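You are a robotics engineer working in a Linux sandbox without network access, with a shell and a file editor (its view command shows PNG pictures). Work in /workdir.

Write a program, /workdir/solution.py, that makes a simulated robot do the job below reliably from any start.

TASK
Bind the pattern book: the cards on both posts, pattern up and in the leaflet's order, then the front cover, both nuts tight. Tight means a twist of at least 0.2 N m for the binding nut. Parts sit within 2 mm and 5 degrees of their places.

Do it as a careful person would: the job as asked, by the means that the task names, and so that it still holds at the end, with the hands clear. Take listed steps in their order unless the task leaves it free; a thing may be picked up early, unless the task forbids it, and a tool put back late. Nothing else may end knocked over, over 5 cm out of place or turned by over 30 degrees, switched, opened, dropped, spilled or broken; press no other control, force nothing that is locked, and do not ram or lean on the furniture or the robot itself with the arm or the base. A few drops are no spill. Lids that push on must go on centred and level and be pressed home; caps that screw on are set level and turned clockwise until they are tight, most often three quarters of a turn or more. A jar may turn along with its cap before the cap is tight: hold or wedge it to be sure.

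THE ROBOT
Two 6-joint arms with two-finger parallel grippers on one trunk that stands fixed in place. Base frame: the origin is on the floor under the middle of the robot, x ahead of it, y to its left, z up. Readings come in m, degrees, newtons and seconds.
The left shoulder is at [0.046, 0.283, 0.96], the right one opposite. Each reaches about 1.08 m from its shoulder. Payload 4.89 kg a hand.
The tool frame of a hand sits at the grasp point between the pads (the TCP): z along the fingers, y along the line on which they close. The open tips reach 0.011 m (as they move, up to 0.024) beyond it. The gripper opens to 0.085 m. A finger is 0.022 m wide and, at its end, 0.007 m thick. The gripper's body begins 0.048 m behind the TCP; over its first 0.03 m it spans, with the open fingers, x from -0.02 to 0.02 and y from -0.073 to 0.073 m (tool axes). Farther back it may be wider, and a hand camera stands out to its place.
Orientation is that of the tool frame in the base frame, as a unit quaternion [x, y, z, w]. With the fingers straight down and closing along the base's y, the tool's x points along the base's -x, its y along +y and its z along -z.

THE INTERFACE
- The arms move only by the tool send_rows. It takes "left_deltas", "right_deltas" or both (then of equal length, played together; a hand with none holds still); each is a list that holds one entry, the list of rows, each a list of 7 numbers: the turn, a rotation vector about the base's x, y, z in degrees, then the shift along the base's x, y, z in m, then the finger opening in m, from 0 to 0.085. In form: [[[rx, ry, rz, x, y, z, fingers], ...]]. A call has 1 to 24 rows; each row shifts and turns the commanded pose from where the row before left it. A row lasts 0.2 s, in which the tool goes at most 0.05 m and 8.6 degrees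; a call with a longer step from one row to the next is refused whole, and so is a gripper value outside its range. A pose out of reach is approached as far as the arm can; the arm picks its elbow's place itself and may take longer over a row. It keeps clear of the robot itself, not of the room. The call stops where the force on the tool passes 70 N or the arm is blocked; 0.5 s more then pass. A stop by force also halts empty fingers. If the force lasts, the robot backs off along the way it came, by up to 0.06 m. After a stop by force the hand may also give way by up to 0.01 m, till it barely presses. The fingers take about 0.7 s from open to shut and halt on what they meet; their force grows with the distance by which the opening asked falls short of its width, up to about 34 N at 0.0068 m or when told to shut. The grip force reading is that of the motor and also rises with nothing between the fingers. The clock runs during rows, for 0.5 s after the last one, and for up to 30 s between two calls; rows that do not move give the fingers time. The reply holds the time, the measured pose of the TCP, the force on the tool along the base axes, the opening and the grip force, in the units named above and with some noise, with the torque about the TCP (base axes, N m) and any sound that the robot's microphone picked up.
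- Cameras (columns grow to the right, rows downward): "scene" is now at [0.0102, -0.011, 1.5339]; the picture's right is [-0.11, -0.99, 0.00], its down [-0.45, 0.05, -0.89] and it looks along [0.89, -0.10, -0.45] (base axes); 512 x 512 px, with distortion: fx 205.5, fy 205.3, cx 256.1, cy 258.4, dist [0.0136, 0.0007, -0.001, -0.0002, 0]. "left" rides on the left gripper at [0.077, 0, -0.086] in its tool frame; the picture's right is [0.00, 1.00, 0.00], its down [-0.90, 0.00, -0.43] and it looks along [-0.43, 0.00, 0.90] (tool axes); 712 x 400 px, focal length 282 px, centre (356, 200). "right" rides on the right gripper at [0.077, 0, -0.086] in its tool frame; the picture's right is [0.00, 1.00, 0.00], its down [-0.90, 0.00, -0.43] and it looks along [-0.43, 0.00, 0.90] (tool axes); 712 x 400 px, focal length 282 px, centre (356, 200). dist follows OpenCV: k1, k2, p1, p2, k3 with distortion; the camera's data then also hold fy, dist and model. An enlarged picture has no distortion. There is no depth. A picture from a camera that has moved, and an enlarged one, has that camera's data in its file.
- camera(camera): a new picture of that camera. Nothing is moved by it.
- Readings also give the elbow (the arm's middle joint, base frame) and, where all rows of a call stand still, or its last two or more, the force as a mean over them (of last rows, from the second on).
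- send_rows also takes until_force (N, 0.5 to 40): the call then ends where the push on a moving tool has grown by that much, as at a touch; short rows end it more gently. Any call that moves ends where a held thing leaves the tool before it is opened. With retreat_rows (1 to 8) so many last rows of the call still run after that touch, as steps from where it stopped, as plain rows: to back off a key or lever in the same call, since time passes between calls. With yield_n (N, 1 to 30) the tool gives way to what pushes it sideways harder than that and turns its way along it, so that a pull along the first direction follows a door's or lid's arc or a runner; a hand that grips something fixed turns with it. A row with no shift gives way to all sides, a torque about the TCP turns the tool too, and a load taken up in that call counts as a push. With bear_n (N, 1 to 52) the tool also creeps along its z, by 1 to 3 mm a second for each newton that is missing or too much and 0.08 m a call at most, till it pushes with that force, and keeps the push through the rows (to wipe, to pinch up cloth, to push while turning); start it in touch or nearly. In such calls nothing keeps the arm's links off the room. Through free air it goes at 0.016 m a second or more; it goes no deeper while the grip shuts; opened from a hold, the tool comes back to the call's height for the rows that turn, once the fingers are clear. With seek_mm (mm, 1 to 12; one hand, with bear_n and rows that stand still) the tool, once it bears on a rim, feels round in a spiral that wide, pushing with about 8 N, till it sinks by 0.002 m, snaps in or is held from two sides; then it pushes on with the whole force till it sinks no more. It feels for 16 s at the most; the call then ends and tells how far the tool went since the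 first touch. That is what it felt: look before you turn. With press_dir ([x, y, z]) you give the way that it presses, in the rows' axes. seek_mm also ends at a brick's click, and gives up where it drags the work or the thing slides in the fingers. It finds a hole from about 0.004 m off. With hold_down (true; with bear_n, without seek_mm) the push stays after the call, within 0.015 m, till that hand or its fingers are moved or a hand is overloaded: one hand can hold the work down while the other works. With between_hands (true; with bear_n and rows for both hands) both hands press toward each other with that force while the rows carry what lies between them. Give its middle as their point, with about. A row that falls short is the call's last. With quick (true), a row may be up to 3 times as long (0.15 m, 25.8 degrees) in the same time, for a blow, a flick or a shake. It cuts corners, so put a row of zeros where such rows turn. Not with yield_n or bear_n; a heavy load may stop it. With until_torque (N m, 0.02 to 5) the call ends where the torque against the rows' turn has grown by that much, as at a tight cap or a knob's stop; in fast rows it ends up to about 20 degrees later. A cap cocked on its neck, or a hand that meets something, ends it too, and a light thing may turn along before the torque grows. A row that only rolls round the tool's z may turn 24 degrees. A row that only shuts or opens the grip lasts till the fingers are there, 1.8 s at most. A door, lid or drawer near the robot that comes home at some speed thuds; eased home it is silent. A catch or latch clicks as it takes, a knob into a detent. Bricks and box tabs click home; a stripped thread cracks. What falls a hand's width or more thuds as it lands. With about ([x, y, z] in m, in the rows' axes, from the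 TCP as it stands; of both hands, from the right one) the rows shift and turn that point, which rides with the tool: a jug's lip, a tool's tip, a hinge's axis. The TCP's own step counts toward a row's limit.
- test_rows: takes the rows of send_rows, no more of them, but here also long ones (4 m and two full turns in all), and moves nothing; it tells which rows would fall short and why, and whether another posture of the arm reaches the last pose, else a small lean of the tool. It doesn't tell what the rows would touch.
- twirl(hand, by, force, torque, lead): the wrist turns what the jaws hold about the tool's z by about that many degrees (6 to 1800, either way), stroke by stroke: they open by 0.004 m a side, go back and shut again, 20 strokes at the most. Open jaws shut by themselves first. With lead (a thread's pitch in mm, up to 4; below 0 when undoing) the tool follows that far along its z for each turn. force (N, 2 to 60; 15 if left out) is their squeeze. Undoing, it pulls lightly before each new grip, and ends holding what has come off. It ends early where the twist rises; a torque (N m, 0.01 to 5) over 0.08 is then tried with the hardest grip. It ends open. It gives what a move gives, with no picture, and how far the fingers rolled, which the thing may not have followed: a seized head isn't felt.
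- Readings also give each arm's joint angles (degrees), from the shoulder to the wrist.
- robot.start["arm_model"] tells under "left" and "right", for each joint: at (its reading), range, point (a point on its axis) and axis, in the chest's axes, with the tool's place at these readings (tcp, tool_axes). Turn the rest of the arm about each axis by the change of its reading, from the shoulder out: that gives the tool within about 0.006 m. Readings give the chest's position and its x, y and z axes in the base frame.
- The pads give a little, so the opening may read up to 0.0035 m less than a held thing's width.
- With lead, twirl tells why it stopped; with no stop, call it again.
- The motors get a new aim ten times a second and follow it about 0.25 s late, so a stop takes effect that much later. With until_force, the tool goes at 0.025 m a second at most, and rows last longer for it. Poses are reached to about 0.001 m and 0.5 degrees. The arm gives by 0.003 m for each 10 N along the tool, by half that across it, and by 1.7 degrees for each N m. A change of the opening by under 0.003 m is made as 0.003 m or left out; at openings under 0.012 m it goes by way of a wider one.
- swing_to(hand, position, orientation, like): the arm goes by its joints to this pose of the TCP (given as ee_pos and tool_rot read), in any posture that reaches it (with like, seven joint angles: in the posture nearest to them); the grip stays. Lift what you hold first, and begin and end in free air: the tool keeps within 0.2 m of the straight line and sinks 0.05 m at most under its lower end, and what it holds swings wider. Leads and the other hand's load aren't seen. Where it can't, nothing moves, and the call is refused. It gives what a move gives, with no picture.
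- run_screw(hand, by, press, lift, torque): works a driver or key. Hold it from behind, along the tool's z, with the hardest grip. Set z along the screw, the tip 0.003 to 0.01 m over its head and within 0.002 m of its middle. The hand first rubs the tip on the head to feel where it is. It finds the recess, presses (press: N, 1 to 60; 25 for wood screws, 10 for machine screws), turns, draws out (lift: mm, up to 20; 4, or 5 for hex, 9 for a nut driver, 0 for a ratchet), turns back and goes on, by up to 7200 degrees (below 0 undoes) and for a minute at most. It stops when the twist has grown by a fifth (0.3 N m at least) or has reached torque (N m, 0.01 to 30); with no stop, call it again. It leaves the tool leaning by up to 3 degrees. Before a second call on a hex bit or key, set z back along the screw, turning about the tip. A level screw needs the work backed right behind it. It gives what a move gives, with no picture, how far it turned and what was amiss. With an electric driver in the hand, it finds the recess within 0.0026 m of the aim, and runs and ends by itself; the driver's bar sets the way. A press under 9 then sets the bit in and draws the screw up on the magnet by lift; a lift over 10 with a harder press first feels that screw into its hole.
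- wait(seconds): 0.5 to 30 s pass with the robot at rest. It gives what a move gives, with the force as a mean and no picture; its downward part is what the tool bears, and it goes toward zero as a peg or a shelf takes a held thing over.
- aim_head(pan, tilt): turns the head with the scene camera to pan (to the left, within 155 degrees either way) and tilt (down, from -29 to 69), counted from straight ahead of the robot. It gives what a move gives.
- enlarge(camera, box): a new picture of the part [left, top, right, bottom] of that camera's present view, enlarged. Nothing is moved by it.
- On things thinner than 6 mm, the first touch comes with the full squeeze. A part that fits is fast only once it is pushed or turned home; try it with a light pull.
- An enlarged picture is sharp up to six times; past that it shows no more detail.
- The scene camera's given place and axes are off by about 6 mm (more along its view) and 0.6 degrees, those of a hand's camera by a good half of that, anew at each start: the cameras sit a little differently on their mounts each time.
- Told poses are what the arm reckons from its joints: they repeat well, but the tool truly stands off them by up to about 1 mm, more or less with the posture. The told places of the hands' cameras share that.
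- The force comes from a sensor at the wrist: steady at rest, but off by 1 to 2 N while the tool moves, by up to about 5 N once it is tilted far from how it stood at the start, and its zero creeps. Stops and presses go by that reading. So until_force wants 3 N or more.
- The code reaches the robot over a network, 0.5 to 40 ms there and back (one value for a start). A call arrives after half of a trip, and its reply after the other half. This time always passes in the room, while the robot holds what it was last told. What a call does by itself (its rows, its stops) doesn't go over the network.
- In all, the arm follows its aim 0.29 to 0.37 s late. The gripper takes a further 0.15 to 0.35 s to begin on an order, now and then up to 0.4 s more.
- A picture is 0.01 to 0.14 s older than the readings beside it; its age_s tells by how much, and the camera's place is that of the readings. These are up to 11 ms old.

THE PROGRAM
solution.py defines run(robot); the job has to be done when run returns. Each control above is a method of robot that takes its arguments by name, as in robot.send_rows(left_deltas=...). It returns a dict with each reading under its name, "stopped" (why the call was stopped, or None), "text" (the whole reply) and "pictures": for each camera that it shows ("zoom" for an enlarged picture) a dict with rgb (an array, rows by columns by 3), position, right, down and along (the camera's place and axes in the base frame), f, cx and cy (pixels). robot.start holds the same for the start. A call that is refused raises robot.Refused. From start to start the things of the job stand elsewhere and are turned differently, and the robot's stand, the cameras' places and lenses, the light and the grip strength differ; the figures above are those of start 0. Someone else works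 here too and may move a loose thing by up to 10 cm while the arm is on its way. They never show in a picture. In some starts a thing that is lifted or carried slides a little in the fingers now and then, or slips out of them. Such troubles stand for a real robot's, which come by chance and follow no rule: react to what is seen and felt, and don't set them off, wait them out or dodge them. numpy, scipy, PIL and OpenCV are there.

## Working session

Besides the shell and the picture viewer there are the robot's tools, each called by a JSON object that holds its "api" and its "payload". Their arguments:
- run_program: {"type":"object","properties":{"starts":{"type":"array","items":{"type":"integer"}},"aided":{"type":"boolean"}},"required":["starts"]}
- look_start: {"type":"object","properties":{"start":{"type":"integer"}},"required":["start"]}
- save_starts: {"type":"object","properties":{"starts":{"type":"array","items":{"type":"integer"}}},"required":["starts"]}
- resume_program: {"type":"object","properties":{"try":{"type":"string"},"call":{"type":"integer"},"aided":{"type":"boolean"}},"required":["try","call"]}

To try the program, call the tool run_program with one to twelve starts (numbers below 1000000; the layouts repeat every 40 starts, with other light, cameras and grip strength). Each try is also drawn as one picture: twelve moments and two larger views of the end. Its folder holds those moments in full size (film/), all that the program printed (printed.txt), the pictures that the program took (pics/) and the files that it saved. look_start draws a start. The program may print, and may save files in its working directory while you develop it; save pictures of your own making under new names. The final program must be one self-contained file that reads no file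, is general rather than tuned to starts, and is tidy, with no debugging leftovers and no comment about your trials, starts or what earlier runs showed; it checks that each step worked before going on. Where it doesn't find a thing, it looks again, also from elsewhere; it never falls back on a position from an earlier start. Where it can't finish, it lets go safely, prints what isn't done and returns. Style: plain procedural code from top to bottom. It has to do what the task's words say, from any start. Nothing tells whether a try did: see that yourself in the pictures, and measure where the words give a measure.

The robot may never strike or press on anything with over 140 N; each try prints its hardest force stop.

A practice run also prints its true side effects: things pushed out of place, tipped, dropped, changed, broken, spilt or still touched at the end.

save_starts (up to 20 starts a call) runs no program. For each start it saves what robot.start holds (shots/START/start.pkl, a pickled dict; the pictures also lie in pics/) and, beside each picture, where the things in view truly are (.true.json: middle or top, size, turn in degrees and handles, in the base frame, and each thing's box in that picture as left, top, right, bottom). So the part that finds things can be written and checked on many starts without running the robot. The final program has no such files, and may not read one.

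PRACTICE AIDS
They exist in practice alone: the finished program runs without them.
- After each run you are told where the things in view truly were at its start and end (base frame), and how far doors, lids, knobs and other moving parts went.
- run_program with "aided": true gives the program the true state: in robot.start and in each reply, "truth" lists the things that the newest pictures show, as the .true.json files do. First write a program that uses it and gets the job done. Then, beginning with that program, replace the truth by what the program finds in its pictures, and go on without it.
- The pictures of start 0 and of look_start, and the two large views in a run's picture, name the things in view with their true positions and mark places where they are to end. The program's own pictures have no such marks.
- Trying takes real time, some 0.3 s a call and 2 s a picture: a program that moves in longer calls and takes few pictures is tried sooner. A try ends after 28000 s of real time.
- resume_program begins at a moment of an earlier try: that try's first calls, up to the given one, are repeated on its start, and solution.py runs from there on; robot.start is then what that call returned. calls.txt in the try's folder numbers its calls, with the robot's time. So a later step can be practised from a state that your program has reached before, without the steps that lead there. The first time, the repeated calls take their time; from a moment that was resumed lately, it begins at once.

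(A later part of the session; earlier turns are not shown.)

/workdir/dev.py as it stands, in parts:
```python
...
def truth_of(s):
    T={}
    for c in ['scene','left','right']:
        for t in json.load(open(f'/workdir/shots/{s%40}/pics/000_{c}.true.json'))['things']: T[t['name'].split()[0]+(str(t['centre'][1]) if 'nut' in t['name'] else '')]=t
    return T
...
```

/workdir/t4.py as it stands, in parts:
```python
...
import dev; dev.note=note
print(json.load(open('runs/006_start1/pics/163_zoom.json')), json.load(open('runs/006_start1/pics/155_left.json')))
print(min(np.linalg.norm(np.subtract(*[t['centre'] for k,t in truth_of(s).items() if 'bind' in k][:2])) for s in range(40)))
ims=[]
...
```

View /workdir/pics/m.png

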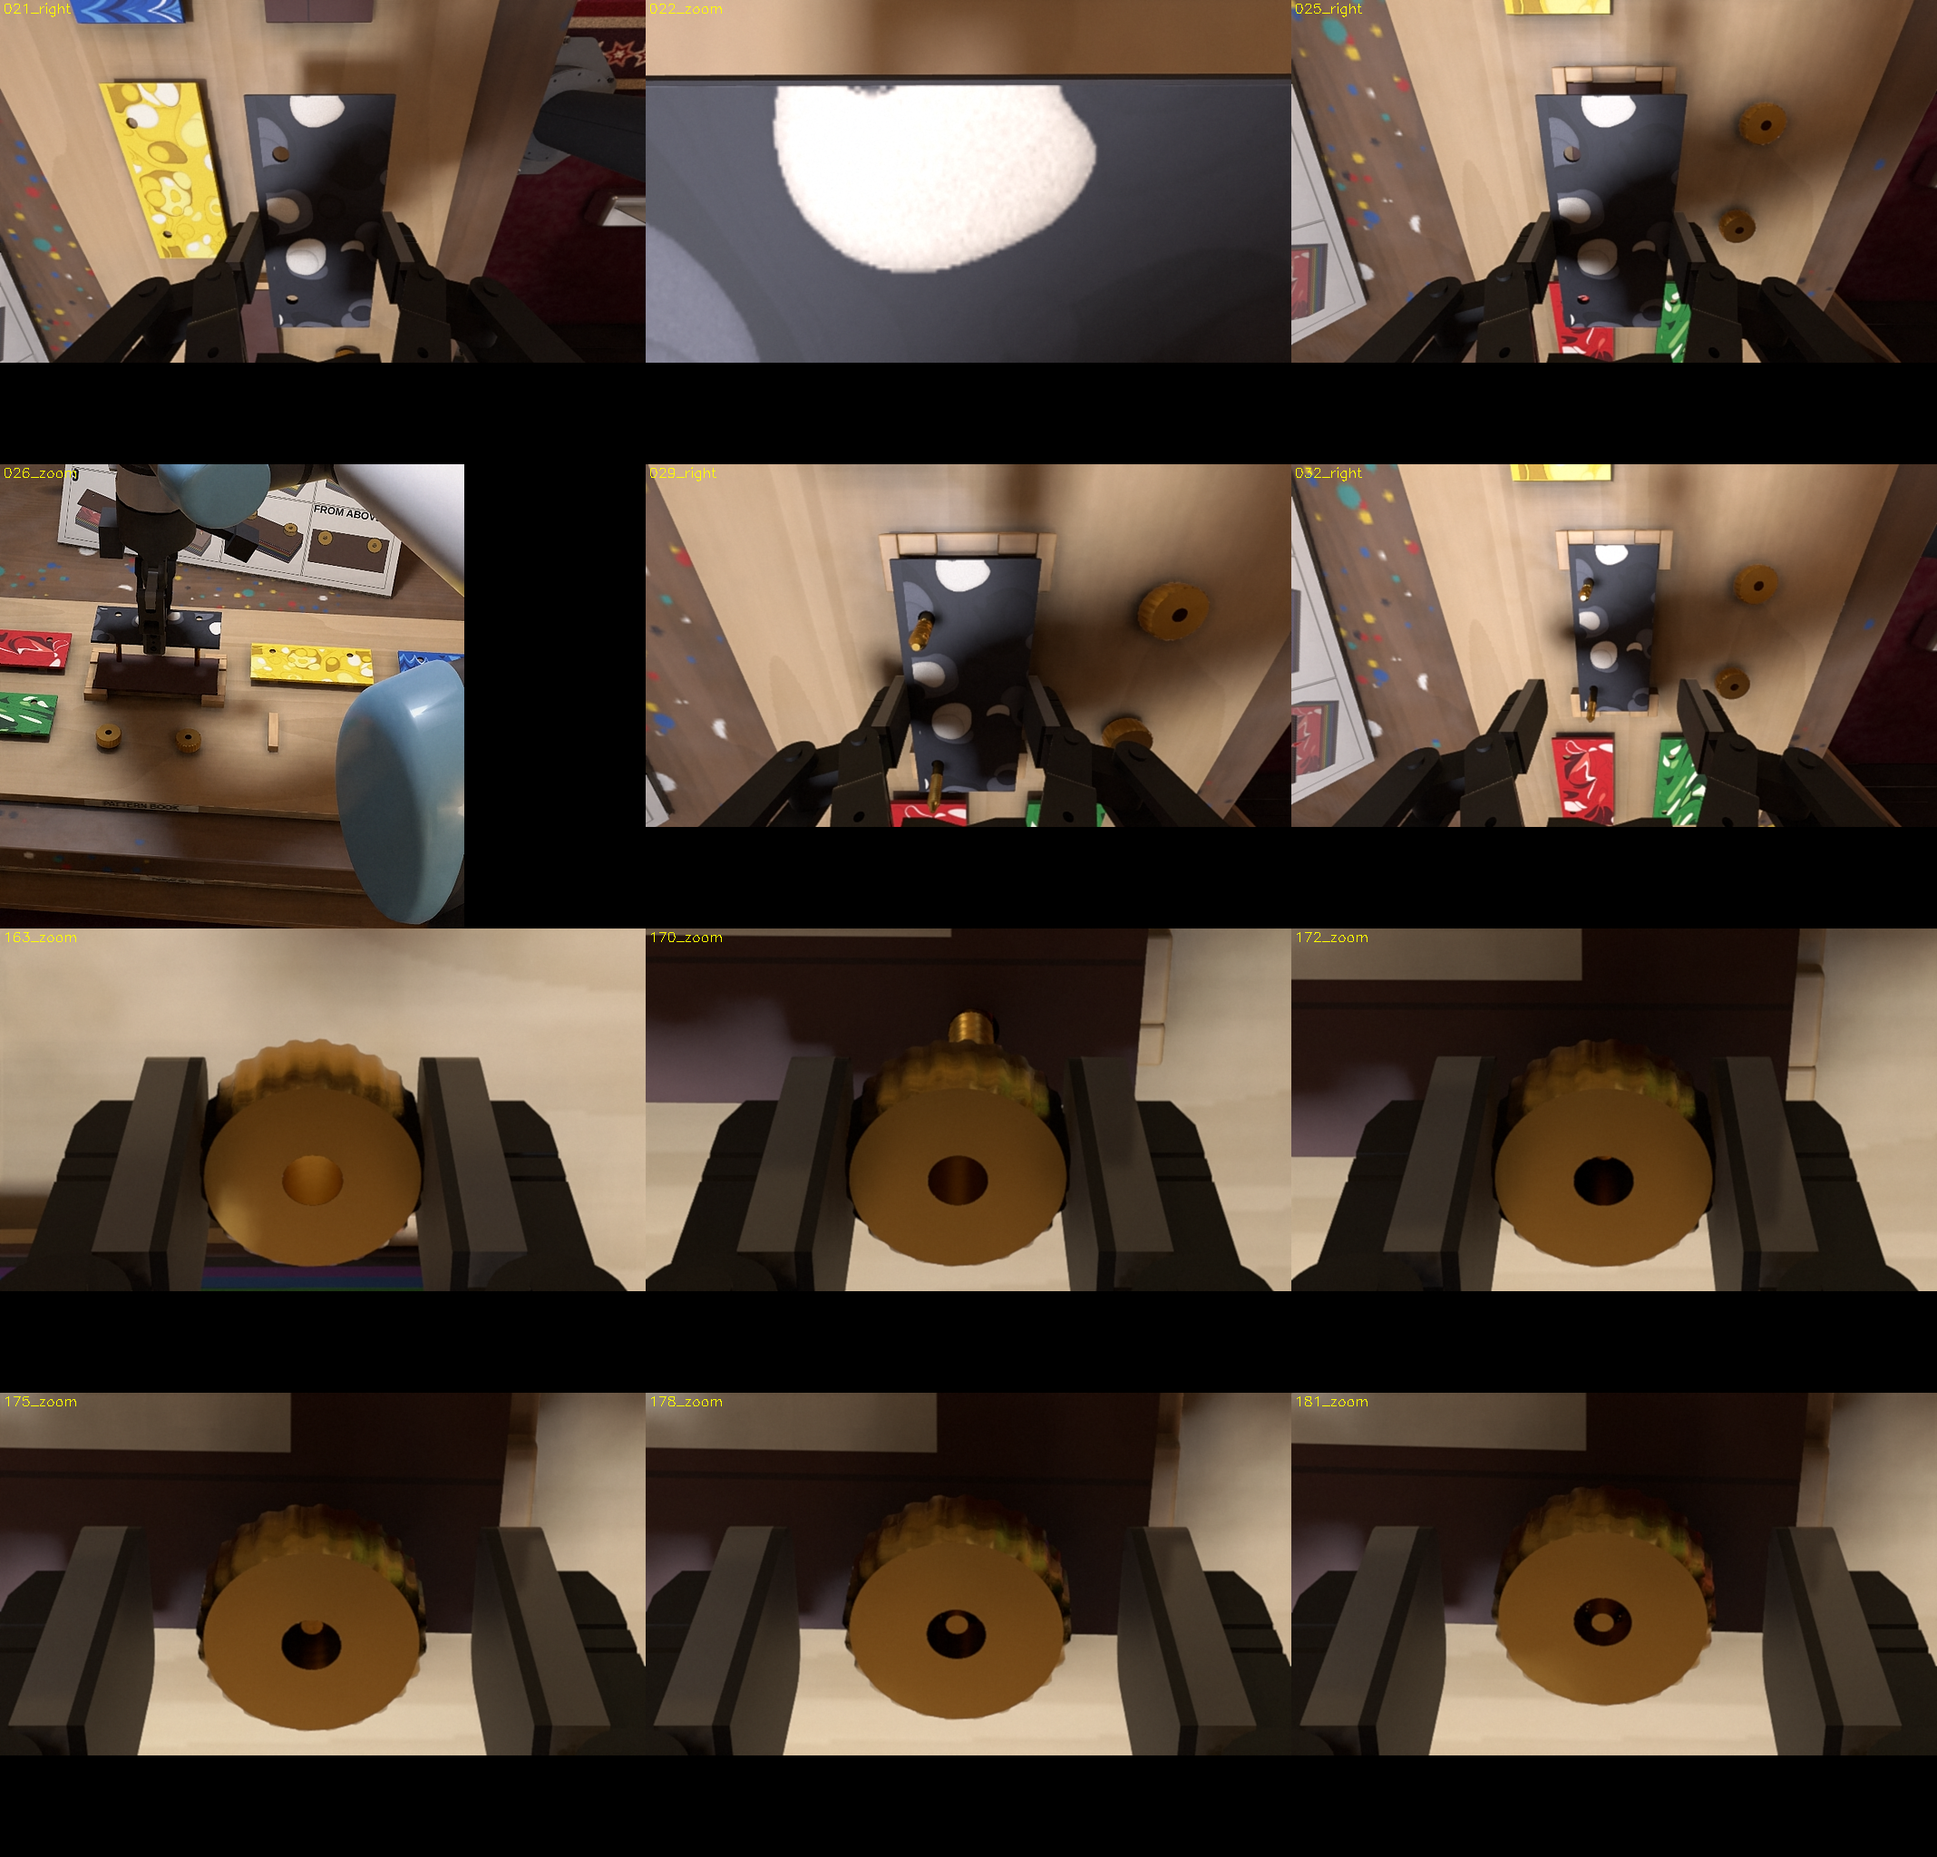

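```bash
cd /workdir && python3 - <<'E'
s=open('t4.py').read().split('\n')
s=[l for l in s if not l.startswith('print(json')]
s=[l if not l.startswith('print(min') else "P=[[t['centre'] for k,t in truth_of(s).items() if 'bind' in k] for s in range(40)]; print(min(np.linalg.norm(np.subtract(*p[:2])) for p in P if len(p)>1))" for l in s]
open('t4.py','w').write('\n'.join(s))
E
python3 t4.py
```

```text
0.06067124524847006
0 left 0!!(6.2,82.8,-2.2|10 7) 0(-0.7,3.2,1.8|7 10) 0!!(-6.6,-14.0,-0.6|6 7) 0!!(10.0,-79.6,-0.8|8 7) 1(-1.1,-3.5,-2.2|8 10) 2(-0.9,0.7,0.9|8 10) 2!!(0.7,-17.6,-0.5|6 6) 2(-1.3,-0.5,0.3|8 10) BOOK[-1.1  0.4  0.3]-89.8|0.84 3(-1.6,-0.3,0.1|8 10)
0 right 0(-1.5,-0.2,1.8|8 9) 1(-0.6,3.9,-2.2|8 10) 2(-0.5,1.5,-0.6|8 10) 2(-0.6,2.6,-0.4|9 10) BOOK[-1.  -0.6  0.8]-90.2|0.86 3(-1.2,2.0,-0.5|8 10) 3!!(9.6,-48.7,-0.3|6 6)
16 left 0!!(11.3,74.3,-4.4|8 7) 0(4.1,28.9,-1.8|7 7) 0(-0.0,3.3,1.6|7 9) 0!!(-5.8,-12.3,-0.3|6 8) 1(-0.3,-2.5,-2.1|9 10) 2(-0.9,-1.5,-0.8|8 10) 2(-0.9,-0.9,0.1|8 10) 2!!(0.3,-16.1,-0.5|6 6) BOOK[-0.9 -0.4 -0. ]-89.8|0.88 3(-1.0,-0.8,-0.2|9 10)
16 right 0(0.2,-0.6,1.0|9 8) 0(0.6,-4.4,2.2|8 8) 2(-0.3,1.9,-0.6|7 10) 2(-0.1,2.8,-0.6|9 10) BOOK[-0.5 -0.3  0.6]-90.4|0.87 3(-0.4,1.8,-0.9|8 10)
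21 left 0!!(12.2,79.1,-2.4|8 7) 1(0.6,-2.2,-2.0|9 10) 1!!(4.0,76.4,-1.6|6 7) 2(0.4,-0.7,-0.5|8 10) 2(0.3,0.5,0.4|7 10) BOOK[ 0.3 -0.2 -0.3]-90.0|0.87 3(0.3,-0.6,-0.4|9 10)
21 right 0(-1.0,-2.6,1.2|8 9) 0(-1.3,-4.4,1.8|8 8) 1(-1.0,2.6,-2.3|8 10) 2(-1.2,0.7,-0.6|8 10) 2(-1.6,1.6,-0.7|9 10) BOOK[-1.5 -0.9  0.4]-90.1|0.87 3(-1.5,0.7,-0.4|8 10) 3!!(10.3,-49.8,-0.2|6 6)
19 left 0!!(11.2,79.7,-2.4|9 7) 0!!(-5.5,-11.7,-0.3|6 6) 2(-0.3,-0.8,0.2|7 10) 2(-0.2,-1.0,-0.1|7 10) BOOK[ 0.  -0.1  0.2]-89.9|0.85 3(-0.1,-0.9,-0.5|8 10)
19 right 0(4.3,-27.0,-2.3|6 7) 0!!(10.6,79.4,-0.1|7 7) 2(-0.2,0.7,-1.1|10 10) 2(0.0,0.1,-1.0|7 10) BOOK[-0.6 -1.4  0.1]-90.2|0.86 3(0.0,0.0,-0.9|8 10) 3!!(10.5,-50.0,-0.0|6 6)
12 left 0!!(11.8,70.0,-4.2|8 7) 0!!(-7.7,-16.2,0.3|6 7) 0!!(6.4,-22.0,3.5|6 6) 2(-0.2,-0.5,-0.2|8 10) 2(-0.7,-1.2,-0.2|8 10) 2!!(0.9,-17.4,-0.3|6 6) BOOK[-0.4 -0.1 -0.1]-90.0|0.85 3(-1.0,-0.2,-0.0|7 10)
12 right 0(-2.9,-1.1,1.4|9 9) 0(-0.8,-24.1,-1.7|7 6) 1(-2.9,2.7,-1.4|8 10) 2(-3.0,1.3,0.0|8 10) 2(-3.4,3.2,-0.1|9 10) BOOK[-2.6 -0.3  1.6]-89.9|0.88 3(-3.5,1.3,-0.3|8 10)
35 left 0!!(10.8,74.8,-4.0|9 7) 0(0.1,3.4,1.9|7 8) 0!!(-6.9,-12.6,0.3|6 7) 0!!(7.1,-20.8,2.7|6 6) 1(-0.2,-3.1,-2.2|9 10) 2(-0.5,-0.6,-0.1|7 10) 2(-0.5,-1.2,-0.6|8 10) BOOK[-0.5 -0.3 -0.5]-89.8|0.85 3(-0.8,-0.9,-0.4|9 10)
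35 right 0(-0.1,-2.8,1.5|9 9) 0(2.6,-27.7,-2.2|6 7) 2(-0.9,1.1,-0.2|7 10) 2(-1.2,2.1,-0.5|9 10) BOOK[-1.4 -0.3  0.5]-90.0|0.88 3(-0.9,1.3,-0.4|7 10) 3!!(10.4,-49.4,0.0|6 6)
```

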